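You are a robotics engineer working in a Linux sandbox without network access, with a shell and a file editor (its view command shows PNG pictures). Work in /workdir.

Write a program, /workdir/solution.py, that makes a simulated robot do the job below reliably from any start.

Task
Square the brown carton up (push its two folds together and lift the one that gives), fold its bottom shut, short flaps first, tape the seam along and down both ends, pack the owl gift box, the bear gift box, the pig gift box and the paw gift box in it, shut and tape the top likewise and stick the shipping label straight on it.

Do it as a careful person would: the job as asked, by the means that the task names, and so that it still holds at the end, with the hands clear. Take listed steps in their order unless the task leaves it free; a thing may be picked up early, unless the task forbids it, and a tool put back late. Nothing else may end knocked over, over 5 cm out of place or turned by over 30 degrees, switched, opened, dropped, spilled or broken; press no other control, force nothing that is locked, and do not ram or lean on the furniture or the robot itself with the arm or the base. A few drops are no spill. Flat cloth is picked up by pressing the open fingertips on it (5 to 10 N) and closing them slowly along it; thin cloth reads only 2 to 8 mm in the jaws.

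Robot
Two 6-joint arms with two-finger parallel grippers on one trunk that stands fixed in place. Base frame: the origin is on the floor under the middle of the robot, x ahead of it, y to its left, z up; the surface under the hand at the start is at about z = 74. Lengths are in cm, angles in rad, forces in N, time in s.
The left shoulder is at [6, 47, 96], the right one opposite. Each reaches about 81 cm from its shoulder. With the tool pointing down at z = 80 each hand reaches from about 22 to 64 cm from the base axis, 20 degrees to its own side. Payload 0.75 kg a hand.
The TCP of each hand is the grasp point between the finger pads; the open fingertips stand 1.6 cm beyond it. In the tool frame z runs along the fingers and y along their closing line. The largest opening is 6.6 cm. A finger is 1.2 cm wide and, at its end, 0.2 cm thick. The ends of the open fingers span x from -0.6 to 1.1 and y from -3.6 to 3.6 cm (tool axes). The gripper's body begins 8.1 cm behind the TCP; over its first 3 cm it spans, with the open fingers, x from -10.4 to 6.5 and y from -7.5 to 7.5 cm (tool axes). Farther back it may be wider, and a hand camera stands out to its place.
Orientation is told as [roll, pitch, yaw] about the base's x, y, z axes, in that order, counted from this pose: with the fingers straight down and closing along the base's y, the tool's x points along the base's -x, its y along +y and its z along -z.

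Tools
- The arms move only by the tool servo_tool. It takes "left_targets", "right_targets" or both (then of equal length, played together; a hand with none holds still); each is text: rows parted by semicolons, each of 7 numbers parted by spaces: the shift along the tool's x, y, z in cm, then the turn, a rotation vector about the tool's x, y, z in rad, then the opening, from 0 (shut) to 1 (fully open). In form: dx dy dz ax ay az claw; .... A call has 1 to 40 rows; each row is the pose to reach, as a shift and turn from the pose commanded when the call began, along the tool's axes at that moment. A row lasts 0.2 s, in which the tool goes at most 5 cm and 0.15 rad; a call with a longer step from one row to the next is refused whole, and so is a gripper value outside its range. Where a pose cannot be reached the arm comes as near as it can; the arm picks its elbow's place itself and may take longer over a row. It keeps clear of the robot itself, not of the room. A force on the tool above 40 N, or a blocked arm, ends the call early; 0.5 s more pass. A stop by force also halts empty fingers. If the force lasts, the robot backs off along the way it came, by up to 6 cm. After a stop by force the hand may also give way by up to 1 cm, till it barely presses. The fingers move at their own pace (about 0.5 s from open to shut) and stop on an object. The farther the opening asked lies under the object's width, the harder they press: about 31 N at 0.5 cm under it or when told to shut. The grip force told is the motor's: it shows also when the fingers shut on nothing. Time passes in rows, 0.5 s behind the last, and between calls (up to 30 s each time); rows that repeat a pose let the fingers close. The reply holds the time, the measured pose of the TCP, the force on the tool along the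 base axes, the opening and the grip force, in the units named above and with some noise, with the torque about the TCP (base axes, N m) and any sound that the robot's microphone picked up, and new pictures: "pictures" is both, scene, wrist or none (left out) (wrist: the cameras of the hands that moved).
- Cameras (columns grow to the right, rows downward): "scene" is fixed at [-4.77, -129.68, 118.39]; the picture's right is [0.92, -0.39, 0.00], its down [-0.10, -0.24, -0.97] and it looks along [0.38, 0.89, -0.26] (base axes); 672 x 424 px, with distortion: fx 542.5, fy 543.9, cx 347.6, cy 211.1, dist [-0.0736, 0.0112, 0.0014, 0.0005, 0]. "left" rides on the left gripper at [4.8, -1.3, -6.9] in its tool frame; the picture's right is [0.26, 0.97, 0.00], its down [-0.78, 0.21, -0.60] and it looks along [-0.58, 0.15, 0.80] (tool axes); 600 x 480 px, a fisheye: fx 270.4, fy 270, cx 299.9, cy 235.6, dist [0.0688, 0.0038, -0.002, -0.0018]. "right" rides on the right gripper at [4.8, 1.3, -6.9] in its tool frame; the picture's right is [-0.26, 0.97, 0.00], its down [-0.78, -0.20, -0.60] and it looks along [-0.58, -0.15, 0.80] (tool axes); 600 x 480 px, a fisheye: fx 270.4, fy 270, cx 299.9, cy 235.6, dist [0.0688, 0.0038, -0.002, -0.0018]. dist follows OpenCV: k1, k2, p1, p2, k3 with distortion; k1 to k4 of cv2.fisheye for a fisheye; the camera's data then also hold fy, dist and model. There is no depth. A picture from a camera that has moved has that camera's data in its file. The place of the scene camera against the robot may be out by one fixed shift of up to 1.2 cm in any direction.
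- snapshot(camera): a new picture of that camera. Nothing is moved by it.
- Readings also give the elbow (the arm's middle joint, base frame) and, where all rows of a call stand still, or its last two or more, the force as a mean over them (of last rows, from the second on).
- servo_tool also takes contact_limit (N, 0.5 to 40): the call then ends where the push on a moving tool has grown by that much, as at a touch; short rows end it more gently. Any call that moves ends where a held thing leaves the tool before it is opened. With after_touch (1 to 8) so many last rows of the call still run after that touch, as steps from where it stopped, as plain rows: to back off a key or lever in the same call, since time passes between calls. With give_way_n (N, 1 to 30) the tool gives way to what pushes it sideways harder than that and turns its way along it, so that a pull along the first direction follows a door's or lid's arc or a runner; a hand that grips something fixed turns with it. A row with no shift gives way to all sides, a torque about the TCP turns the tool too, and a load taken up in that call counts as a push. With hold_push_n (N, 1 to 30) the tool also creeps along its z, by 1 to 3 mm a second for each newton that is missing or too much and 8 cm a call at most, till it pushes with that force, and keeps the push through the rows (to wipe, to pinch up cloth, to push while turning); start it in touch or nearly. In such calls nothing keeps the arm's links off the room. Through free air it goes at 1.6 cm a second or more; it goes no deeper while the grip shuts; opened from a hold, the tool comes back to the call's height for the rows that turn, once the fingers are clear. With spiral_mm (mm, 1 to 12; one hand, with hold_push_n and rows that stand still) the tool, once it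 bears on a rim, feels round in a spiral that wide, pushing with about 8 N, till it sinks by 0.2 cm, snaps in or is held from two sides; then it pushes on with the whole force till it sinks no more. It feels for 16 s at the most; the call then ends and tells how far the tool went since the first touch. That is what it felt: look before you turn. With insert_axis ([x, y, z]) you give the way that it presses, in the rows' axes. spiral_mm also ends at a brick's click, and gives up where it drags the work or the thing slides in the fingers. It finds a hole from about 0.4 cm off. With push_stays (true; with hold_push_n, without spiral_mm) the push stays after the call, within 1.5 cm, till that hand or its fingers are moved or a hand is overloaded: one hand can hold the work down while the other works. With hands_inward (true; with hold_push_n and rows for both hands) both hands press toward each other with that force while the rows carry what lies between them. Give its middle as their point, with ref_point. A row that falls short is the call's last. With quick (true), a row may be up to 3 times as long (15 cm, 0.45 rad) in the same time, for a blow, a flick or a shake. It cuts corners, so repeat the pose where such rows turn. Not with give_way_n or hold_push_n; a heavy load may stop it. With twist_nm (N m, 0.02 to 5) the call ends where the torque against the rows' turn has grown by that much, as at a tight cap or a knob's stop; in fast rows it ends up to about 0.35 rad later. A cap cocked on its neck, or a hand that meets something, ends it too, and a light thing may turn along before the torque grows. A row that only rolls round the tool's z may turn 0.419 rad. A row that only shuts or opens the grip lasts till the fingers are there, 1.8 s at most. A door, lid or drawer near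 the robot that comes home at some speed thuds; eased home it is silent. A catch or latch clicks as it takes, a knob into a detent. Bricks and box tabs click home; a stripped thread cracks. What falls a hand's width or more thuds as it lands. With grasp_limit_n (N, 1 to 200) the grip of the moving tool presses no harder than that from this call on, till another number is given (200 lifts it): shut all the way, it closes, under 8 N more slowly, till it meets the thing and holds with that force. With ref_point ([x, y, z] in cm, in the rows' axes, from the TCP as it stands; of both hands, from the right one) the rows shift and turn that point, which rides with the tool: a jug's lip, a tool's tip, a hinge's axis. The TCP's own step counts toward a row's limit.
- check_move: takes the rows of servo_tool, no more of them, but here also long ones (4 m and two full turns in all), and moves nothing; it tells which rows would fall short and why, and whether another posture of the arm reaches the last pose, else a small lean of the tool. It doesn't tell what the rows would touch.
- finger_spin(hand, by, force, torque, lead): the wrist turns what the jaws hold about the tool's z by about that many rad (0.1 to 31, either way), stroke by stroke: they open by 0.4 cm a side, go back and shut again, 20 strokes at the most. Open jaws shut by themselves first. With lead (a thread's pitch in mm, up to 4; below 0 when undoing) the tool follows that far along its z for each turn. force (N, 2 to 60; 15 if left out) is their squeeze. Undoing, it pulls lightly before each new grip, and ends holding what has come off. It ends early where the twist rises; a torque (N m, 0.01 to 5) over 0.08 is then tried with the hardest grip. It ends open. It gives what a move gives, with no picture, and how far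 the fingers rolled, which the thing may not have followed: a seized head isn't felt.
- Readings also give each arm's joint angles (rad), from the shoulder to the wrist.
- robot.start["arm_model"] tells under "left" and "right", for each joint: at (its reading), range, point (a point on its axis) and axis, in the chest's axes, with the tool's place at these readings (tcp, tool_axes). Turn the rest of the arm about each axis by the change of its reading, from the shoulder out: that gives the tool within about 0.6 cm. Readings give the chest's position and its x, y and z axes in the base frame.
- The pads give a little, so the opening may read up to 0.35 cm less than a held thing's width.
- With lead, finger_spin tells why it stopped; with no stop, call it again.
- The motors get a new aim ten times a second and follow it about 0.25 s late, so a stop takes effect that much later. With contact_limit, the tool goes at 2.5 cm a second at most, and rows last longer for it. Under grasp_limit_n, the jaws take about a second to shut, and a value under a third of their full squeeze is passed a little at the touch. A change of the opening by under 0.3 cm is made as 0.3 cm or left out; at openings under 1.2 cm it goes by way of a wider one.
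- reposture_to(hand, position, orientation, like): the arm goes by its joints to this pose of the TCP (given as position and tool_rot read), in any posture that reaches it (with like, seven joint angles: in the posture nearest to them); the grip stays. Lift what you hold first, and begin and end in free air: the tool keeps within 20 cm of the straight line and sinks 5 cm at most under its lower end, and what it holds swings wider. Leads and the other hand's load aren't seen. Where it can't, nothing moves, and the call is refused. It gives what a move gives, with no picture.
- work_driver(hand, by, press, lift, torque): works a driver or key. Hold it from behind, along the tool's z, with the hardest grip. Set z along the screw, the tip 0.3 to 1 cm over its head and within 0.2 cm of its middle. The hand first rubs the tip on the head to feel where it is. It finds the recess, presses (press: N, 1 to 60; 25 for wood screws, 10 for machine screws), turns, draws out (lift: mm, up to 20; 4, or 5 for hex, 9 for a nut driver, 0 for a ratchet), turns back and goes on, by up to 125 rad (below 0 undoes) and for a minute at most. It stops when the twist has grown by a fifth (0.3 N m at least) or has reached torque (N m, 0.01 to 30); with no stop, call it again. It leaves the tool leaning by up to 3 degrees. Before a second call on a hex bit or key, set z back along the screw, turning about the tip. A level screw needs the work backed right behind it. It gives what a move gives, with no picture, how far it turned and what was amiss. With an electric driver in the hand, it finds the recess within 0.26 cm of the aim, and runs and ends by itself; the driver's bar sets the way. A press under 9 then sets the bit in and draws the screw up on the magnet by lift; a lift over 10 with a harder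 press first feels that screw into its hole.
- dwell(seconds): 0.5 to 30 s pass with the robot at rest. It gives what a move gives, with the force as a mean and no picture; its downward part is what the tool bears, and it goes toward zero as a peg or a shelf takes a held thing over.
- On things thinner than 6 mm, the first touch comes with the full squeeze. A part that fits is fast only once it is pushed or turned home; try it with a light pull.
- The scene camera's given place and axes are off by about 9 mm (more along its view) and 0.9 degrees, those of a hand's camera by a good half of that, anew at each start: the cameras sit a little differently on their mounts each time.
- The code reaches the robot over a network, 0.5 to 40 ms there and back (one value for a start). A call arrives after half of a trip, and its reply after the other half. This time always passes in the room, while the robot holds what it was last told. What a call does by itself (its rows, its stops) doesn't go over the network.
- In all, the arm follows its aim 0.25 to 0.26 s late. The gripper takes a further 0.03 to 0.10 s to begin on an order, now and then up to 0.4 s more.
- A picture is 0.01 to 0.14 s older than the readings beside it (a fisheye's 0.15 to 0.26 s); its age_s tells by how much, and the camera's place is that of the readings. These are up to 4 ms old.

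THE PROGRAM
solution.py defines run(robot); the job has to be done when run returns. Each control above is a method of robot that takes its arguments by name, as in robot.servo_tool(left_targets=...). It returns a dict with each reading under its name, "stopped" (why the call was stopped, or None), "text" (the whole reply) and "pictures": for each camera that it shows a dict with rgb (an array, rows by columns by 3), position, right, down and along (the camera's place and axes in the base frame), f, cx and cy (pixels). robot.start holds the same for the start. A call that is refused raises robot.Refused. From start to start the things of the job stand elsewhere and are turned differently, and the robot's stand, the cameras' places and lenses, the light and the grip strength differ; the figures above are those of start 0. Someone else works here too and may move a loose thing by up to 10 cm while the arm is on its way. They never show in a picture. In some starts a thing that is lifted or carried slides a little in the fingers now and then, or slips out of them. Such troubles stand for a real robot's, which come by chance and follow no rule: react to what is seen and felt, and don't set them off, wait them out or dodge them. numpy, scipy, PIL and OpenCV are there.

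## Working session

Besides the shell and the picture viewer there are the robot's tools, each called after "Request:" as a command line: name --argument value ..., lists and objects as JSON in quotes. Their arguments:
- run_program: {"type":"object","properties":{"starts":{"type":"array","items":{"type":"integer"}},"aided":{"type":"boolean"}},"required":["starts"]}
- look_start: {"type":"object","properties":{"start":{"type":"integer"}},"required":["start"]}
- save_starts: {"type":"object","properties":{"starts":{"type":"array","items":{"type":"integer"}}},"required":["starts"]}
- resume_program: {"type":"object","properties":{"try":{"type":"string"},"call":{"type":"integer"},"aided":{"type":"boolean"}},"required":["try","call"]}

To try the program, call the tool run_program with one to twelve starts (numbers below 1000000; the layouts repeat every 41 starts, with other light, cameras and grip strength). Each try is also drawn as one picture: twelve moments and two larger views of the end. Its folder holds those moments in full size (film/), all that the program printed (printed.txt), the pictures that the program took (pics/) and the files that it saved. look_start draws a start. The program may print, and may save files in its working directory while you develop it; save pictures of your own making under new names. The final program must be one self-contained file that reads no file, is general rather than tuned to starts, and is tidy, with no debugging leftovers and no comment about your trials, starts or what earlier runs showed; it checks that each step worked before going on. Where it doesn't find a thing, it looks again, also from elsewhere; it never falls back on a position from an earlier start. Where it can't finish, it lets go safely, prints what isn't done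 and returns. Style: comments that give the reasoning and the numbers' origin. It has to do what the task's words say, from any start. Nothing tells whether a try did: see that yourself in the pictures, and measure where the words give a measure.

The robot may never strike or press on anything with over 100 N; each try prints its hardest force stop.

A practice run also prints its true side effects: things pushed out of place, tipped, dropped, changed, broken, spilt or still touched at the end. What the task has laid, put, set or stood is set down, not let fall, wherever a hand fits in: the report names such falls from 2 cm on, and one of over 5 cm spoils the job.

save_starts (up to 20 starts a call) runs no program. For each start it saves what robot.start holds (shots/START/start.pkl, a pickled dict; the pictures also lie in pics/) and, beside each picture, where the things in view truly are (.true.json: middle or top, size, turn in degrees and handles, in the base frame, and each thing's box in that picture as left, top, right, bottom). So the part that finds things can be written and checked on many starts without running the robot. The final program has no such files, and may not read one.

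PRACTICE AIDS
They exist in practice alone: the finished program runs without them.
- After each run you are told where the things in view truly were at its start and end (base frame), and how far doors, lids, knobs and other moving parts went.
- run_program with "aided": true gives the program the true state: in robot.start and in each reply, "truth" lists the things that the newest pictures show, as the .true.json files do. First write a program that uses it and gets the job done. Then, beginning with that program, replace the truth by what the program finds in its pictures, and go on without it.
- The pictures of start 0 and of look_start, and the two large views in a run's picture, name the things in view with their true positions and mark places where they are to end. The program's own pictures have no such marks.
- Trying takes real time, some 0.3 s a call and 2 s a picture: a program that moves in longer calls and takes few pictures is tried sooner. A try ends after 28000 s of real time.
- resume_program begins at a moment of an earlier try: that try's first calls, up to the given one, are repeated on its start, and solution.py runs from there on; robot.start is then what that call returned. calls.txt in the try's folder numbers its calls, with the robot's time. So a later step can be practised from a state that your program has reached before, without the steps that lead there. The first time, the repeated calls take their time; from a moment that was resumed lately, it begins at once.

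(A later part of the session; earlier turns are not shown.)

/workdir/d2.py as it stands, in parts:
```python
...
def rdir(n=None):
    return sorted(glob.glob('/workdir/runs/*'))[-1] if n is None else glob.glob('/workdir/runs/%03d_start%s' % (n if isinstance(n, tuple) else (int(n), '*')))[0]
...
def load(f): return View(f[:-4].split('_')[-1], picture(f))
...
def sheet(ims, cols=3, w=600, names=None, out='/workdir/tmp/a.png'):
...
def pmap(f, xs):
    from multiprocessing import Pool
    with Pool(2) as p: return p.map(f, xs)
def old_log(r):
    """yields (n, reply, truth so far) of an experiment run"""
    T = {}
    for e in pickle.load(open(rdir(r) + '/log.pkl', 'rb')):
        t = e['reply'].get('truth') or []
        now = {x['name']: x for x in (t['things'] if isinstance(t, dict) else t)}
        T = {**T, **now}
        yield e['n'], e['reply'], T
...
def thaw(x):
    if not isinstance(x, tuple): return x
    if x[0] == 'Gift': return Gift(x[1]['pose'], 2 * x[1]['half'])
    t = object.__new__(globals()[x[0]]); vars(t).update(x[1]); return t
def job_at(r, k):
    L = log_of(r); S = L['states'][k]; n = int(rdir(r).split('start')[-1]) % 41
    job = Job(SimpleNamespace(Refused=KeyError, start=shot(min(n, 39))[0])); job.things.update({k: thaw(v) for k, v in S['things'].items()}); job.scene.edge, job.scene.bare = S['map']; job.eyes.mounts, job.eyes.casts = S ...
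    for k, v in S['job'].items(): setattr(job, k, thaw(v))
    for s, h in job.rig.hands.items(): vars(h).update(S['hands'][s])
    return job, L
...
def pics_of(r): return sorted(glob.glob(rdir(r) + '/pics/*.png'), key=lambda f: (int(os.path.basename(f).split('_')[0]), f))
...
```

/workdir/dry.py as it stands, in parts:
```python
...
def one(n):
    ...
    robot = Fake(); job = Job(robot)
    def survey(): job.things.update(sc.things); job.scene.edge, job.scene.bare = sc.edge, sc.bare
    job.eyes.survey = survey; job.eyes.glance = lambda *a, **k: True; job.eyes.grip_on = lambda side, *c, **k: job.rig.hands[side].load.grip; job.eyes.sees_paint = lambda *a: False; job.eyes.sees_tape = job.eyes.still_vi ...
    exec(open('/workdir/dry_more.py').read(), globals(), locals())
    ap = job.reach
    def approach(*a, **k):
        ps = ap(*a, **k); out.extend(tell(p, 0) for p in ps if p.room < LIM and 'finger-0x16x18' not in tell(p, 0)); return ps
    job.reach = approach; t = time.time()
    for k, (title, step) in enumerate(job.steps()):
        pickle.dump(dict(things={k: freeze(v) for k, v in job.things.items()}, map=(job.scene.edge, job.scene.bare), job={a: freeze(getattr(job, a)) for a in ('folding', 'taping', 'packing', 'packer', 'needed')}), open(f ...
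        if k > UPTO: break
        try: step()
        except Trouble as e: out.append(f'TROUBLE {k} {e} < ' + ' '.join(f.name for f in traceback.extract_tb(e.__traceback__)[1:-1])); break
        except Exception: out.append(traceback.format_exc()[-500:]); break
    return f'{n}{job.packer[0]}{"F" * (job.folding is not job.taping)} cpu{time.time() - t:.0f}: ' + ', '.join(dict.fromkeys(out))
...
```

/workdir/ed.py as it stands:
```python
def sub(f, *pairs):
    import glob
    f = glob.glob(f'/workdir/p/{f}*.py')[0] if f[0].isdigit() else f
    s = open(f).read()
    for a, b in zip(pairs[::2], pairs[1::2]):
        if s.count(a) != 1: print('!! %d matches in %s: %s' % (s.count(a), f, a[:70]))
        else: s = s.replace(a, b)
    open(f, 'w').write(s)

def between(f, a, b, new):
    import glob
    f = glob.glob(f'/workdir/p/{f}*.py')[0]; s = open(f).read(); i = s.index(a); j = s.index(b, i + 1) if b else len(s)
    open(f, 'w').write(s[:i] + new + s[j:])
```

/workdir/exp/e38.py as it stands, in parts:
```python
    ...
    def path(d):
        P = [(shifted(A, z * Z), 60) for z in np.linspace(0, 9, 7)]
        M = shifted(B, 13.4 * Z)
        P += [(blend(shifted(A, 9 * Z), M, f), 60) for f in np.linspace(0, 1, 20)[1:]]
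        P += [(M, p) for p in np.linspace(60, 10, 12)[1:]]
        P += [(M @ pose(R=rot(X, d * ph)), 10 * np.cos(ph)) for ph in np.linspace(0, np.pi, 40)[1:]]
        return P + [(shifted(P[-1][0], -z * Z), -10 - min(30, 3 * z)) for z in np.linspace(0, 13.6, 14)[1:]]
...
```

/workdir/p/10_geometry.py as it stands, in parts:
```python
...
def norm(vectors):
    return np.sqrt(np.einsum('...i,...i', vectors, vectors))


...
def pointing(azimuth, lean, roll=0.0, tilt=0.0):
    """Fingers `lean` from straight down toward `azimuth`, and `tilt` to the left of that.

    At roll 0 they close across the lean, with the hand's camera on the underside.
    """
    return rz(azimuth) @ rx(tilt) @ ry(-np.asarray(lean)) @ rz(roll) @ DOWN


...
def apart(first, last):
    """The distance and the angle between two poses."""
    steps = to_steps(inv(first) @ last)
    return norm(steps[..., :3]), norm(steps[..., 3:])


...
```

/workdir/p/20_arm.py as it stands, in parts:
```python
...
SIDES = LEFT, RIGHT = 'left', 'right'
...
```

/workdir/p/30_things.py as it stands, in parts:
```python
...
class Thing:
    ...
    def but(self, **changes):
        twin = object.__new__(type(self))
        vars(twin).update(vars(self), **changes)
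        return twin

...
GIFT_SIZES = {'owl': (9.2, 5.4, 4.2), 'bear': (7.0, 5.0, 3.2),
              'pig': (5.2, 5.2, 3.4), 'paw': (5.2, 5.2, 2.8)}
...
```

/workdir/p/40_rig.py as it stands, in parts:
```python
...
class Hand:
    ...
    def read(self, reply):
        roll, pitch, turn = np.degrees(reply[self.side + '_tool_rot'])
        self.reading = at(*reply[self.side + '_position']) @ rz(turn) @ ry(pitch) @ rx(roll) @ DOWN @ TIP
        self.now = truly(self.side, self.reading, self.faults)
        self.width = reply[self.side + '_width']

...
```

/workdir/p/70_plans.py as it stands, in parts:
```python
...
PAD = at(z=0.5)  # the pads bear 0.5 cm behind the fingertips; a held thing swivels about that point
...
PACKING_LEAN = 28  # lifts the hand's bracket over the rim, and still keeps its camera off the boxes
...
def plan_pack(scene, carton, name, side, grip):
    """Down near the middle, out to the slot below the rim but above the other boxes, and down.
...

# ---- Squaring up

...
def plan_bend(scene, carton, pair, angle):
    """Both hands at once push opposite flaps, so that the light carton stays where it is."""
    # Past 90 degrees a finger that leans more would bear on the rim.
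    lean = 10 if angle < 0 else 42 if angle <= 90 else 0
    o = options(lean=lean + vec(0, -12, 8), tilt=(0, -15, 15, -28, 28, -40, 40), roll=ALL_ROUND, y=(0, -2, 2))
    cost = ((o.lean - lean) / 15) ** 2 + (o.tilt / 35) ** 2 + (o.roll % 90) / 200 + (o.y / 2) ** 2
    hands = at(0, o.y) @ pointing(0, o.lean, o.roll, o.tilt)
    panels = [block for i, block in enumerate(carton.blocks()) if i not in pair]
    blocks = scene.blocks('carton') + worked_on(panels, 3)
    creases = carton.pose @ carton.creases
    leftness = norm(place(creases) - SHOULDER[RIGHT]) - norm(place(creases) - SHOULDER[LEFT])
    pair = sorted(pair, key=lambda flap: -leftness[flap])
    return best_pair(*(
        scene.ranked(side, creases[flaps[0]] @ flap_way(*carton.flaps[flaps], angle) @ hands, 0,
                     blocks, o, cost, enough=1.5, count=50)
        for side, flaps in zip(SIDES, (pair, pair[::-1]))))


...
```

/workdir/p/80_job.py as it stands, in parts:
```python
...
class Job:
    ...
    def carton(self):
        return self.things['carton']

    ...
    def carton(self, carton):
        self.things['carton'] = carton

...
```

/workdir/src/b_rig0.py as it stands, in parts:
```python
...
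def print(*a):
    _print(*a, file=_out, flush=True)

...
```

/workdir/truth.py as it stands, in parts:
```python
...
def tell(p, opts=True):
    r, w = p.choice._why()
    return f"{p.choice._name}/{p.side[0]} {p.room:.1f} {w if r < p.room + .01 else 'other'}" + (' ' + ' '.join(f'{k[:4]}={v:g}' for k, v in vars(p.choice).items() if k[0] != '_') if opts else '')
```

```bash
cd /workdir && export OMP_NUM_THREADS=1 OPENBLAS_NUM_THREADS=1 && sed -i 's/enumerate(job.steps()):/enumerate(job.steps(), 1):/' dry.py; awk '$4=="dwell" && $2-p>5 {print $1,$2,$2-p} {p=$2}' runs/106_start68/calls.txt | head -8 | tr '\n' ';'; head -c 400 runs/106_start68/pics/102_left.json 2>/dev/null; ls runs/106_start68/pics/*.png | sed 's/.*\///; s/.png//; s/_scene/s/; s/_left/l/; s/_right/r/' | awk '$1+0>190 && $1+0<330' | tr '\n' ' '; sed -n '/^def flap_way/,/^def plan_bend/p' p/70_plans.py | head -9; cat > tmp/q2.py <<'E'
exec(open('d2.py').read())
for d in sorted(glob.glob('runs/*')):
    if not 84<=int(d[5:8])<=102: continue
    try: L=pickle.load(open(d+'/log.pkl','rb'))
    except Exception: continue
    if 5 not in L['states'] or 6 not in L['states']: continue
    ls=[l for l in L['looks'] if L['states'][5]['t']<l['t']<=L['states'][6]['t'] and l['name']=='carton' and l['true']]
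    i=next((i for i,l in enumerate(ls) if thaw(l['true']).flaps[:2].max()>20),None)
    if i: a,b=thaw(ls[i-1]['true']),thaw(ls[i]['true']); print(d[5:].replace('_start','.'),'%.1f>%.1f'%(a.skew,b.skew),a.flaps[2:].round(),'%.1f'%apart(a.pose,b.pose)[0],end='; ')
E
python3 tmp/q2.py
```

```text
195 376.7 15.5;224 454.5 10.5;274 600.9 25.5;293 659.4 20.5;402 921.6 10.5;416 961.6 10.5;575 1237.2 25.4;593 1288.8 20.5;191r 192s 202r 203s 207l 208r 209s 230r 231s 234r 235s 245l 246s 250l 251r 252s 260l 261s 266l 267r 268s 276l 277s 280l 281s 285r 286s 295l 296s 301l 302r 303s 311l 312s 315l 316s 321l 322r 323s def flap_way(flap, other, angle):
    """A fingertip's way from above and beside a flap round its crease, in the crease's frame. It
    goes nearer to the crease as the flap turns in, not to run off it.

    If the two flaps stand unlike, pushing both would shove the carton aside. Then the one that is
    further in goes first, and pins the carton down for the other."""
    if angle < 0:
        stages = np.linspace(max(flap, other), angle, 4)
    elif min(flap, other) > 45 or abs(flap - other) < 15:
089.2 3.7>2.3 [-17. -18.] 0.3; 089.22 1.3>1.5 [-26. -18.] 0.2; 089.26 1.3>0.5 [-26. -16.] 0.1; 089.6 8.7>1.9 [-19. -20.] 0.2; 095.44 1.2>1.8 [-24. -16.] 0.3; 095.46 5.2>2.2 [-25. -19.] 0.2; 095.47 0.2>0.6 [-22. -17.] 0.2; 095.52 7.5>2.0 [-23. -18.] 0.4; 095.59 1.3>0.8 [-24. -16.] 0.1; 095.77 1.5>0.3 [-30. -20.] 0.3; 095.80 7.7>2.3 [-22. -19.] 0.3; 096.44 5.3>2.2 [-28. -18.] 0.8; 096.50 4.6>2.0 [-22. -18.] 0.3; 096.54 5.4>2.2 [-25. -18.] 0.1; 096.58 4.7>1.5 [-26. -17.] 0.0; 096.59 1.3>0.6 [-25. -17.] 0.1; 096.64 4.7>2.3 [-11. -10.] 0.2; 096.78 5.2>2.3 [-21. -17.] 0.1; 096.93 9.1>2.3 [-25. -17.] 1.1; 102.10 5.2>2.2 [-27. -18.] 0.4; 102.14 6.2>2.3 [-28. -18.] 0.5; 102.15 5.7>-12.4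 [-23. -19.] 3.5; 102.19 4.2>2.0 [-28. -19.] 0.2; 102.20 7.0>2.3 [-24. -19.] 0.6; 102.21 2.4>0.2 [-29. -16.] 0.1; 102.8 6.3>2.2 [-25. -18.] 0.5; 
```

```bash
cd /workdir && cat > tmp/q1.py <<'E'
exec(open('d2.py').read())
d='runs/106_start68/pics/'
sc=lambda f: np.array(Image.open(d+f).convert('RGB'))[0:330,130:542]
sheet([d+'250_left.png',d+'251_right.png',sc('252_scene.png'),d+'260_left.png'],4,400)
E
python3 tmp/q1.py; sed -n '228,244p' runs/106_start68/calls.txt | tr '\n' ';'
```

```text
228 467.5 s dwell;229 467.5 s snapshot;230 467.5 s snapshot;231 476.9 s servo_tool;232 480.0 s servo_tool;233 484.1 s servo_tool;234 485.1 s dwell;235 485.1 s snapshot;236 485.2 s snapshot;237 485.2 s snapshot;238 492.0 s servo_tool;239 494.0 s dwell;240 497.5 s servo_tool;241 501.0 s servo_tool;242 505.2 s servo_tool;243 507.3 s servo_tool;244 508.3 s dwell;
```

View /workdir/tmp/a.png

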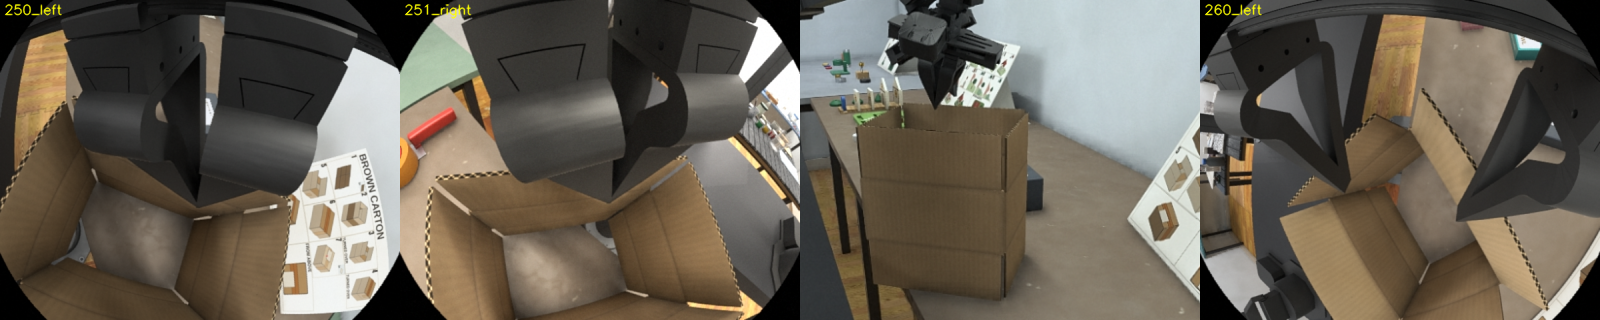

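```bash
cd /workdir && export OMP_NUM_THREADS=1 OPENBLAS_NUM_THREADS=1 && cat > tmp/q2.py <<'E'
exec(open('d2.py').read())
R=[]
for d in sorted(glob.glob('runs/*')):
    if not 89<=int(d[5:8])<=102: continue
    try: L=pickle.load(open(d+'/log.pkl','rb'))
    except Exception: continue
    C=L['calls']
    for i in range(1,len(C)-1):
        if C[i+1][0]['t']-C[i][0]['t']>9 and all(abs(norm(C[i][1][s][2])-4)<.05 for s in SIDES):
            R.append((round((C[i+1][0]['t']-C[i][0]['t'])/5)*5,max(norm(np.array(C[i][0][s+'_wrist_force'])-C[i-1][0][s+'_wrist_force']) for s in SIDES)))
R=np.array(R)
for k in np.unique(R[:,0]): print(k,(R[:,0]==k).sum(),np.percentile(R[R[:,0]==k,1],(50,90,100)))
E
python3 tmp/q2.py; sed -n '/^class Carton/,/^MAP_X/p' p/30_things.py | head -75; sed -n '/^class Thing/,/^class Gift/p' p/30_things.py | grep -A5 "def but"
```

```text
10.0 73 [10.26 13.13 14.62]
20.0 49 [15.42 19.2  26.57]
25.0 52 [ 9.59 16.3  19.19]
class Carton(Thing):
    """The squared carton. Its frame is in the middle of the rim that is worked on, level with the
    long flaps' creases, with x along the seam and z out of the carton.

    `flaps` are the angles of that rim's flaps, 0 when straight and 90 when shut. `floored` says
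    that the other end is shut, `skew` by how much the walls are out of square.
    """
    HALVES = WIDTH, WIDTH, LENGTH, LENGTH

    def __init__(self, pose, flaps=(0, 0, 0, 0), floored=False, skew=0.0):
        super().__init__(pose)
        self.flaps, self.floored, self.skew = vec(*flaps), floored, skew

    @property
    def height(self):
        return WALL + (BOARD / 2 if self.floored else FLAP)

    def standing(self, x, y, azimuth):
        return self.but(pose=at(x, y, TABLE + self.height) @ rz(azimuth))

    def fallen(self):
        """Standing, or lying on a long wall; with one end shut, also upside down."""
        shut = self.floored or self.flaps.min() > 80
        carton = Carton(None, floored=shut).standing(*self.middle[:2], yaw(self.pose))
        middle = carton.pose @ at(z=WIDTH + BOARD - carton.height)
        facing = 180 * (self.pose[:3, 2] @ middle[:3, 1] > 0)
        lying = [carton.but(pose=middle @ rz(turn) @ rx(90) @ at(z=WALL / 2)) for turn in (facing, facing + 180)]
        return [carton, *lying, Carton(None, [90] * 4).put_at(carton)][:4 if shut else 2]

    def put_at(self, other):
        return self.standing(*place(other.pose)[:2], yaw(other.pose))

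    def with_flaps(self, pair, angle):
        flaps = self.flaps.copy()
        flaps[list(pair)] = angle
        return self.but(flaps=flaps)

    @property
    def creases(self):
        """A frame at the middle of each flap's crease: x points inward, z out of the carton.
        The short flaps are creased one board lower, so that the long ones can lie on them."""
        ends = rz(vec(180, 0)) @ at(-LENGTH) @ rz(self.skew) @ at(-BOARD / 2, 0, -BOARD)
        sides = rz(vec(90, -90) + self.skew) @ at(-WIDTH) @ rz(-self.skew) @ at(-BOARD / 2)
        return np.concatenate([ends, sides])

    @property
    def parts(self):
        """The four flaps, then the four walls."""
        creases, down = self.creases, self.height / 2
        flaps, walls = creases @ ry(self.flaps) @ at(z=FLAP / 2), creases @ at(z=-down)
        return ([Block(p, vec(BOARD / 2, h, FLAP / 2)) for p, h in zip(flaps, self.HALVES)]
                + [Block(p, vec(BOARD / 2, h, down)) for p, h in zip(walls, self.HALVES)])

    def panels(self, step):
        """The rims of the flaps, which are cut 0.25 cm narrow, and of the walls."""
        rims = []
        for crease, angle, half, low in zip(self.creases, self.flaps, self.HALVES, (BOARD, BOARD, 0, 0)):
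            down = self.height / 2 - low
            rims += [rectangle(crease @ ry(angle) @ at(z=FLAP / 2) @ ry(-90), FLAP / 2, half - 0.25, step),
                     rectangle(crease @ at(z=-down) @ ry(-90), down, half + BOARD / 2, step)]
        return rims

    @property
    def outline(self):
        return np.concatenate(self.panels(1.0))

    def varied(self, change, frame):
        return super().varied(change, frame).but(skew=self.skew + change[6], flaps=self.flaps + change[7:])

    @property
    def bulk(self):
        top = FLAP * max(0, cos(self.flaps).max())
        half = vec(LENGTH + BOARD, WIDTH + BOARD, (top + self.height) / 2)
        return moved(at(z=top - half[2]), filling(half, 2.5))

    def but(self, **changes):
        twin = object.__new__(type(self))
        vars(twin).update(vars(self), **changes)
        return twin

    def blocks(self):
```

```bash
cd /workdir && export OMP_NUM_THREADS=1 OPENBLAS_NUM_THREADS=1 && cat > tmp/e.py <<'E'
from ed import *
sub('70', '''    creases = carton.pose @ carton.creases
    leftness''', '''    creases = carton.pose @ carton.but(skew=0).creases  # a flap that is led askew may catch on the rim
    leftness''')
E
PYTHONPATH=. python3 tmp/e.py; awk '$4=="dwell" && $2-p>1.9 && $2-p<2.6 {print $1,$2} {p=$2}' runs/106_start72/calls.txt | tr '\n' ';'; echo; awk '$1>=325 && $1<=400 {printf "%s:%s%s ", $1, int($2), substr($4,1,2)}' runs/106_start72/calls.txt; echo; ls runs/106_start72/pics/*.png | sed 's/.*\///; s/.png//; s/_scene/s/; s/_left/l/; s/_right/r/' | awk '$1+0>340 && $1+0<440' | tr '\n' ' '
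```

```text
83 145.9;236 536.9;276 593.9;
325:715se 326:716se 327:724se 328:732se 329:733se 330:735se 331:738se 332:741se 333:745se 334:754se 335:758se 336:759dw 337:759sn 338:759sn 339:762se 340:763se 341:765se 342:769se 343:770dw 344:770sn 345:770sn 346:771sn 347:776se 348:780se 349:781dw 350:781sn 351:781sn 352:784sn 353:786se 354:792se 355:793dw 356:793sn 357:793sn 358:793sn 359:797se 360:798se 361:800se 362:808se 363:814se 364:816se 365:819se 366:823se 367:831se 368:836se 369:837se 370:840se 371:841dw 372:841sn 373:841sn 374:848se 375:849se 376:852se 377:853se 378:855se 379:857se 380:862se 381:863se 382:864dw 383:864sn 384:864sn 385:873se 386:880se 387:881dw 388:881sn 389:881sn 390:881sn 391:893se 392:904dw 393:908se 394:915se 395:916se 396:917dw 397:917sn 398:917sn 399:924se 400:928se 
341l 342s 344r 345s 348r 349s 368r 369s 375r 376s 377r 381l 382s 383l 387l 388r 389s 404l 405s 415l 416s 420l 421r 422s 429l 430s 434l 435r 436s 
```

```bash
cd /workdir && awk '$1>=228 && $1<=312 {printf "%s:%s%s ", $1, int($2), substr($4,1,2)}' runs/106_start72/calls.txt; echo; cat > tmp/q1.py <<'E'
exec(open('d2.py').read())
fs=[f for f in pics_of((106,72)) if 245<int(os.path.basename(f).split('_')[0])<335 and f.endswith('scene.png')]
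sheet(fs[:12],4,380)
E
python3 tmp/q1.py
```

```text
228:521sn 229:527se 230:528dw 231:528sn 232:528sn 233:531se 234:533se 235:534se 236:536dw 237:538se 238:542se 239:543se 240:544dw 241:544sn 242:544sn 243:546se 244:547dw 245:547sn 246:547sn 247:550se 248:551dw 249:551sn 250:551sn 251:553se 252:554dw 253:554sn 254:554sn 255:557se 256:558se 257:560se 258:564se 259:565dw 260:565sn 261:565sn 262:566se 263:571se 264:571se 265:572dw 266:572sn 267:573sn 268:578dw 269:578sn 270:578sn 271:587se 272:588dw 273:588sn 274:588sn 275:591se 276:593dw 277:597se 278:600se 279:609se 280:610dw 281:610sn 282:610sn 283:613se 284:615se 285:617se 286:624se 287:627se 288:628dw 289:628sn 290:628sn 291:645se 292:648se 293:649dw 294:649sn 295:649sn 296:655se 297:656dw 298:656sn 299:656sn 300:659se 301:661se 302:663se 303:667se 304:668dw 305:668sn 306:668sn 307:669se 308:673se 309:674se 310:675dw 311:675sn 312:675sn 
```

View /workdir/tmp/a.png

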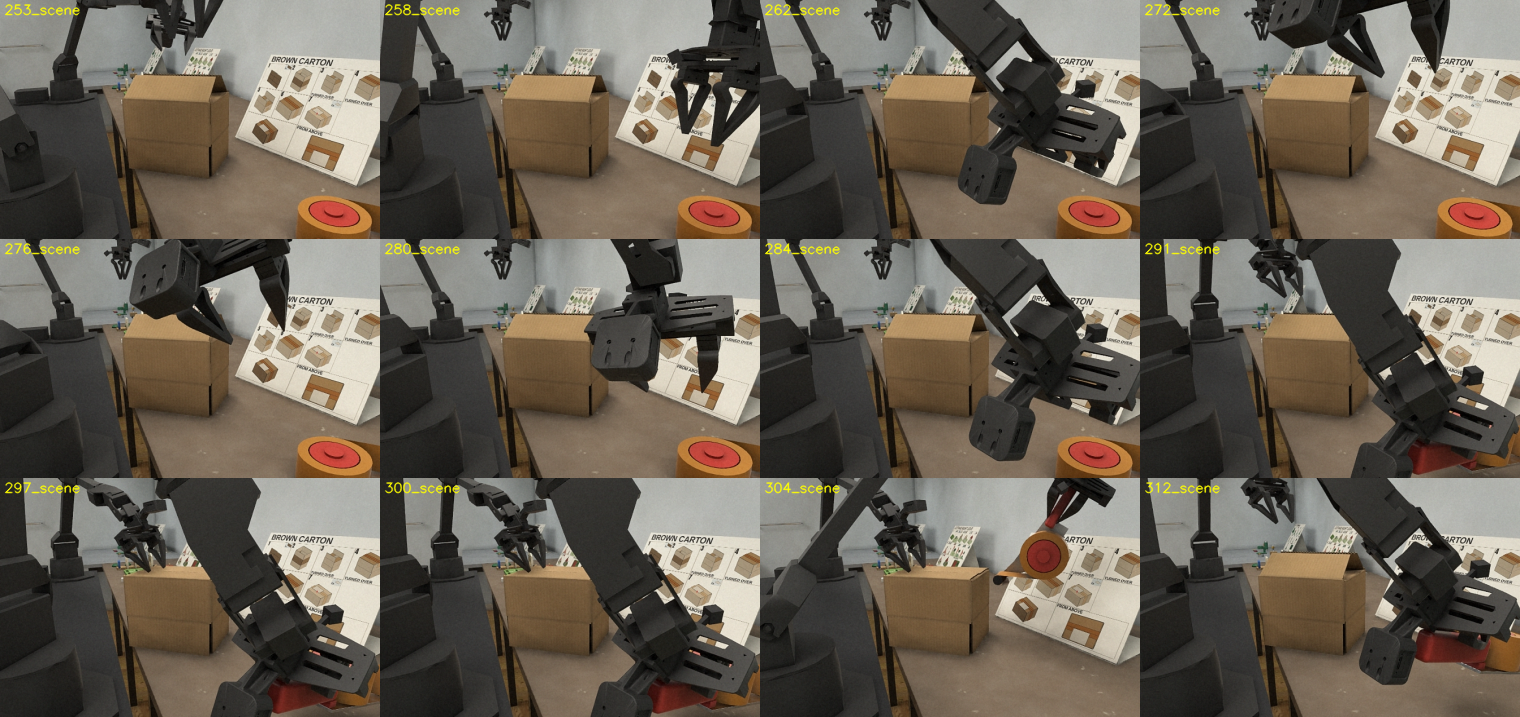

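```bash
cd /workdir && sed -n 1,120p p/70_plans.py
```

```text
# ==== Planning the steps ==========================================================================
# Each planner lists the ways in which a step could be done and returns the one with most room.

PAD = at(z=0.5)  # the pads bear 0.5 cm behind the fingertips; a held thing swivels about that point
ALL_ROUND = range(-180, 180, 45)


def plan_look(scene, hand, beside, target, distance, slope, azimuth=None):
    """A pose from which the hand's camera looks down on a point at about this slope. The point is
    put some 20 degrees from the fingers' line, where the open fingers hide nothing."""
    o = options(azimuth=range(-180, 180, 20), slope=slope - vec(0, 10, 20, 30, -10),
                roll=range(-180, 180, 30), off=(8, 20, 32), far=(1, 0.85, 1.2))
    paths = (at(*target) @ rz(o.azimuth) @ ry(o.slope) @ rx(o.roll) @ at(-distance * o.far)
             @ ry(o.off - 90) @ DOWN @ at(*-CAMERA[hand.side]))
    cost = ((o.slope - slope) / 15) ** 2 + ((o.off - 20) / 20) ** 2 + (4 * (o.far - 1)) ** 2
    cost += norm(posture(hand.side, paths)[0] - posture(hand.side, hand.aim)[0]) / 300
    if azimuth is not None:
        cost += (wrap(o.azimuth - azimuth) / 25) ** 2
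    return scene.best(hand.side, paths, 1, scene.blocks(), o, cost, hand.load.bulk, beside, 3.5)


def plan_tour(scene, side, beside, random):
    """Nine poses that look at the things, in postures as unlike each other as can be."""
    marks = np.array([place(block.pose) for block in scene.blocks()])
    o = options(draw=range(1500))
    targets = 0.7 * random.choice(marks, o.draw.shape) + 0.3 * marks.mean(0)
    azimuth, slope, roll, far = random.uniform((-180, 30, -70, 20), (180, 90, 70, 34), o.draw.T.shape + (4,)).T
    paths = (at(*np.moveaxis(targets, -1, 0)) @ rz(azimuth) @ ry(slope) @ rx(roll) @ at(-far) @ ry(-70)
             @ DOWN @ at(*-CAMERA[side]))
    plans = scene.ranked(side, paths, 1, scene.blocks(), o, beside=beside, enough=5, count=90)
    poses = np.array([plan.path[0] for plan in plans if plan.room > 4])
    expect(len(poses) >= 9, f'the {side} hand has no room to look round')
    joints, chosen = posture(side, poses)[0] / (20, 15, 25, 25, 18, 80), [0]
    while len(chosen) < 9:
        chosen.append(norm(joints[:, None] - joints[chosen]).min(1).argmax())
    return poses[sorted(chosen, key=lambda k: -joints[k, 5])]


# ---- Gift boxes

def plan_take_gift(scene, name, side, carton=None):
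    """Across a side that fits the jaws, at the box's middle, so that it hangs in balance; and, if
    it is to go into a carton, with a grip that gets it there."""
    gift = scene.things[name]
    fits = [a for a, half in ((0, gift.half[1]), (90, gift.half[0])) if 2 * half < JAW - 1]
    o = options(azimuth=[a + turn for a in fits for turn in (0, 180)],
                lean=(-25, -12, 0, 10, 20, 28, 36, 45), tilt=(0, -12, 12), along=vec(0, -0.25, 0.25, -0.5, 0.5) * gift.half[0])
    grips = rz(o.azimuth) @ at(o.along) @ pointing(0, o.lean, 0, o.tilt) @ PAD
    cost = ((o.lean - PACKING_LEAN) / 15) ** 2 + (o.tilt / 8) ** 2 + o.along ** 2
    plans = scene.ranked(side, gift.pose @ grips @ at(z=vec(-13, -6, 0)), 1, scene.blocks(name), o, cost,
                         enough=1.2, count=12 if carton else 1)
    if carton:
        plans = [tightened(plan, plan_pack(scene, carton, name, side, inv(gift.pose) @ plan.path[-1]).room)
                 for plan in plans]
    return min(plans, key=lambda plan: plan.cost)


def plan_lift(scene, hand):
    """Straight up, or first aside if the box lies under the label or a flap."""
    o = options(aside=(0, 2, 4), azimuth=ALL_ROUND)
    aside = o.aside * vec(0.5, 1, 1, 1, 1)
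    paths = at(aside * cos(o.azimuth), aside * sin(o.azimuth), vec(0.8, 1.2, 3, 5, 8)) @ hand.aim
    return scene.best(hand.side, paths, hand.width / JAW, scene.blocks(), o, o.aside / 10, hand.load.bulk, enough=1)


def plan_park_gift(scene, gift, side, grip, needed, packer):
    """To a free place that the other steps don't need, within easy reach of the hand that packs.
    The other hand may also choose a needed place, from which the box is then moved on."""
    radius = norm(gift.half[:2])
    spots = lattice(range(22, 64, 2), range(-50, 44, 2), [TABLE + gift.half[2]])
    there = balls(spots[:, None], radius)
    free = np.array([scene.gaps(there, scene.blocks()).min(1), scene.inside_edge(spots) - radius + 1,
                     gap_between(there, needed)])
    crowded, outside, in_the_way = np.maximum(5 - free, 0) ** 2 / 2 + 99 * (free < 1)
    reach = norm(spots[:, None, :2] - [SHOULDER[side][:2], SHOULDER[packer][:2]])
    costs = (crowded + outside + np.minimum(in_the_way, 999 if side == packer else 4)
             + (np.maximum(np.abs(reach - 46).max(1) - 8, 0) / 3) ** 2 + norm(spots - place(gift.pose)) / 30)
    o = options(spot=np.argsort(costs)[:300], turn=range(0, 360, 20))
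    k = o.spot.astype(int)
    paths = at(spots[k, 0], spots[k, 1], spots[k, 2] + vec(7, 0)) @ rz(o.turn) @ grip
    plans = scene.ranked(side, paths, 1, scene.blocks(), o,
                         costs[k] + np.abs(wrap(o.turn - yaw(gift.pose))) / 200, enough=3, count=400)

    def later(plan):
        taking = plan_take_gift(scene.without(gift=gift.but(pose=plan.path[-1] @ inv(grip))), 'gift', packer)
        yield tightened(taking, 6 * taking.room, 3)

    return cheapest([(plan.cost, plan) for plan in plans], later)[0]


# The order of packing, and for each box how far from the seam it goes and on top of which. The
# short flaps have to swing far into the carton to stay shut, so the boxes go in two stacks across
# its middle, where those flaps leave 6 cm free.
SLOTS = {'owl': (-3.2, None), 'pig': (5.0, None), 'paw': (4.8, 'pig'), 'bear': (-3.2, 'owl')}
PACKING_LEAN = 28  # lifts the hand's bracket over the rim, and still keeps its camera off the boxes


def slot(name):
    """The box's middle in the carton's frame."""
    y, below = SLOTS[name]
    return vec(0, y, BOARD - WALL + GIFT_SIZES[name][2] / 2 + (GIFT_SIZES[below][2] if below else 0))


def plan_pack(scene, carton, name, side, grip):
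    """Down near the middle, out to the slot below the rim but above the other boxes, and down.

    The box may come down a little tilted; it then stands on an edge and settles when let go.
    """
    half, (_, y, z) = vec(*GIFT_SIZES[name]) / 2, slot(name)
    o = options(turn=range(-90, 181, 90 if half[0] == half[1] else 180),
                pitch=(0, -6, 6, -14, 14), tilt=(0, -8, 8))
    attitude = rz(o.turn) @ rx(o.tilt) @ ry(o.pitch)
    heights = z - half[2] + np.abs(attitude[..., 2, :3]) @ half + vec(19, 9, 5.5, 0)
    paths = carton.pose @ at(0, y * vec(0.3, 0.5, 1, 1), heights) @ attitude @ grip
    packed = [Block(carton.pose @ at(*slot(other)) @ rz(90), vec(*GIFT_SIZES[other]) / 2, 1)
              for other in itertools.takewhile(name.__ne__, SLOTS)]
    blocks = scene.blocks('carton', *SLOTS) + worked_on(carton.blocks(), 0.1) + packed
    return scene.best(side, paths, 0.92, blocks, o, (o.pitch / 10) ** 2 + (o.tilt / 10) ** 2, enough=1.5)
```

```bash
cd /workdir && export OMP_NUM_THREADS=1 OPENBLAS_NUM_THREADS=1 && grep -n "^GIFT_SIZES" p/30_things.py; cat > tmp/q2.py <<'E'
exec(open('d2.py').read())
def one(r):
    global SLOTS
    open(rdir(r)+'/crc.pkl','wb').write(pickle.dumps({})) if not os.path.exists(rdir(r)+'/crc.pkl') else 0
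    job,L=job_at(r,10); o=str(r)+job.packer[0]
    for SLOTS in ({'owl':(-3.2,None),'pig':(5.0,None),'paw':(4.8,'pig'),'bear':(-3.2,'owl')},{'owl':(-3.2,None),'bear':(-3.2,'owl'),'pig':(5.0,None),'paw':(4.8,'pig')},{'owl':(3.2,None),'bear':(3.2,'owl'),'pig':(-5.0,None),'paw':(-4.8,'pig')}):
        P=[plan_pack(job.scene,job.packing,n,job.packer,pointing(0,PACKING_LEAN)@PAD) for n in GIFT_SIZES]
        o+=' | '+' '.join('%.1f/%.1f'%(p.room,p.cost) for p in P)
    return o
print('\n'.join(pmap(one,[(102,8),(102,10),(102,14),(102,15),(102,19),(102,20),(96,64),(96,93)])))
E
python3 tmp/q2.py
```

```text
97:GIFT_SIZES = {'owl': (9.2, 5.4, 4.2), 'bear': (7.0, 5.0, 3.2),
(102, 8)l | 1.3/0.1 1.6/0.0 1.0/0.2 1.6/0.0 | 1.3/0.1 1.6/0.0 -0.2/13.1 1.3/0.0 | 1.3/0.1 1.3/0.1 -0.2/13.1 1.3/0.0
(102, 10)l | 1.3/0.1 1.6/0.0 1.0/0.2 1.6/0.0 | 1.3/0.1 1.6/0.0 -0.2/13.1 1.3/0.0 | 1.3/0.1 1.3/0.1 -0.2/13.1 1.3/0.0
(102, 14)l | 1.3/0.1 1.6/0.0 1.0/0.2 1.6/0.0 | 1.3/0.1 1.6/0.0 -0.2/13.1 1.3/0.0 | 1.3/0.1 1.3/0.1 -0.2/13.1 1.3/0.0
(102, 15)l | 1.3/0.1 1.6/0.0 1.0/0.2 1.6/0.0 | 1.3/0.1 1.6/0.0 -0.2/13.1 1.3/0.0 | 1.3/0.1 1.3/0.0 -0.2/13.1 1.3/0.0
(102, 19)l | 1.3/0.1 1.6/0.0 1.0/0.2 1.6/0.0 | 1.3/0.1 1.6/0.0 -0.2/13.1 1.3/0.0 | 1.3/0.1 1.3/0.0 -0.2/13.1 1.3/0.0
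(102, 20)l | 1.3/0.1 1.6/0.0 1.0/0.2 1.6/0.0 | 1.3/0.1 1.6/0.0 -0.2/13.1 1.3/0.0 | 1.3/0.1 1.3/0.1 -0.2/13.1 1.3/0.0
(96, 64)l | 1.3/0.1 1.6/0.0 1.0/0.2 1.6/0.0 | 1.3/0.1 1.6/0.0 -0.2/13.1 1.3/0.0 | 1.3/0.1 1.3/0.1 -0.2/13.1 1.3/0.0
(96, 93)r | 1.3/0.1 1.6/0.0 1.0/0.2 1.6/0.0 | 1.3/0.1 1.6/0.0 -0.2/13.1 1.3/0.0 | 1.3/0.1 1.6/0.0 -0.2/13.1 1.3/0.0
```

```bash
cd /workdir && export OMP_NUM_THREADS=1 OPENBLAS_NUM_THREADS=1 && sed -n 97,99p p/30_things.py; cat > tmp/q2.py <<'E'
exec(open('d2.py').read())
import inspect
src=open('p/70_plans.py').read(); src=src[src.index('def plan_pack'):src.index('# ---- Squaring up')]
job,L=job_at((102,8),10)
for path in (('0.3, 0.5, 1, 1','19, 9, 5.5, 0'),('0.3, 0.6, 1, 1','19, 10, 7, 0')):
  exec(src.replace('0.3, 0.5, 1, 1',path[0]).replace('19, 9, 5.5, 0',path[1]))
  for yb in (-3.2,-4.2):
    SLOTS={'owl':(-3.2,None),'bear':(yb,'owl'),'pig':(5.0,None),'paw':(4.8,'pig')}
    for n,lean in (('bear',28),('pig',36),('pig',28),('pig',20),('pig',10),('pig',0),('pig',-12)):
        print(path[1],yb,n,lean,tell(plan_pack(job.scene,job.packing,n,job.packer,pointing(0,lean)@PAD)))
E
python3 tmp/q2.py
```

```text
GIFT_SIZES = {'owl': (9.2, 5.4, 4.2), 'bear': (7.0, 5.0, 3.2),
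              'pig': (5.2, 5.2, 3.4), 'paw': (5.2, 5.2, 2.8)}

19, 9, 5.5, 0 -3.2 bear 28 pack/l 1.6 cam-0x22x8@3 turn=-90 pitc=0 tilt=0
19, 9, 5.5, 0 -3.2 pig 36 pack/l 0.1 cam-7x5x3@3 turn=90 pitc=14 tilt=-8
19, 9, 5.5, 0 -3.2 pig 28 pack/l -0.2 cam-7x5x3@3 turn=90 pitc=6 tilt=-8
19, 9, 5.5, 0 -3.2 pig 20 pack/l -0.2 cam-7x5x3@3 turn=90 pitc=0 tilt=-8
19, 9, 5.5, 0 -3.2 pig 10 pack/l -0.2 cam-7x5x3@3 turn=90 pitc=-14 tilt=-8
19, 9, 5.5, 0 -3.2 pig 0 pack/l -0.6 dummy-0x22x8@3 turn=90 pitc=-14 tilt=-8
19, 9, 5.5, 0 -3.2 pig -12 pack/l -0.8 cam-0x22x8@3 turn=-90 pitc=-14 tilt=0
19, 9, 5.5, 0 -4.2 bear 28 pack/l 1.8 finger-9x5x4@3 turn=-90 pitc=0 tilt=0
19, 9, 5.5, 0 -4.2 pig 36 pack/l 0.1 cam-7x5x3@3 turn=90 pitc=14 tilt=-8
19, 9, 5.5, 0 -4.2 pig 28 pack/l -0.2 cam-7x5x3@3 turn=90 pitc=6 tilt=-8
19, 9, 5.5, 0 -4.2 pig 20 pack/l -0.2 cam-7x5x3@3 turn=90 pitc=0 tilt=-8
19, 9, 5.5, 0 -4.2 pig 10 pack/l -0.2 cam-7x5x3@3 turn=90 pitc=-14 tilt=-8
19, 9, 5.5, 0 -4.2 pig 0 pack/l -0.6 dummy-0x22x8@3 turn=90 pitc=-14 tilt=-8
19, 9, 5.5, 0 -4.2 pig -12 pack/l -0.8 cam-0x22x8@3 turn=-90 pitc=-14 tilt=0
19, 10, 7, 0 -3.2 bear 28 pack/l 1.6 cam-0x22x8@3 turn=-90 pitc=0 tilt=0
19, 10, 7, 0 -3.2 pig 36 pack/l 0.1 cam-7x5x3@3 turn=90 pitc=14 tilt=-8
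19, 10, 7, 0 -3.2 pig 28 pack/l -0.2 cam-7x5x3@3 turn=90 pitc=6 tilt=-8
19, 10, 7, 0 -3.2 pig 20 pack/l -0.2 cam-7x5x3@3 turn=90 pitc=0 tilt=-8
19, 10, 7, 0 -3.2 pig 10 pack/l -0.2 cam-7x5x3@3 turn=90 pitc=-14 tilt=-8
19, 10, 7, 0 -3.2 pig 0 pack/l -0.6 dummy-0x22x8@3 turn=90 pitc=-14 tilt=-8
19, 10, 7, 0 -3.2 pig -12 pack/l -0.8 cam-0x22x8@3 turn=-90 pitc=-14 tilt=0
19, 10, 7, 0 -4.2 bear 28 pack/l 1.8 finger-9x5x4@3 turn=-90 pitc=0 tilt=0
19, 10, 7, 0 -4.2 pig 36 pack/l 0.1 cam-7x5x3@3 turn=90 pitc=14 tilt=-8
19, 10, 7, 0 -4.2 pig 28 pack/l -0.2 cam-7x5x3@3 turn=90 pitc=6 tilt=-8
19, 10, 7, 0 -4.2 pig 20 pack/l -0.2 cam-7x5x3@3 turn=90 pitc=0 tilt=-8
19, 10, 7, 0 -4.2 pig 10 pack/l -0.2 cam-7x5x3@3 turn=90 pitc=-14 tilt=-8
19, 10, 7, 0 -4.2 pig 0 pack/l -0.6 dummy-0x22x8@3 turn=90 pitc=-14 tilt=-8
19, 10, 7, 0 -4.2 pig -12 pack/l -0.8 cam-0x22x8@3 turn=-90 pitc=-14 tilt=0
```

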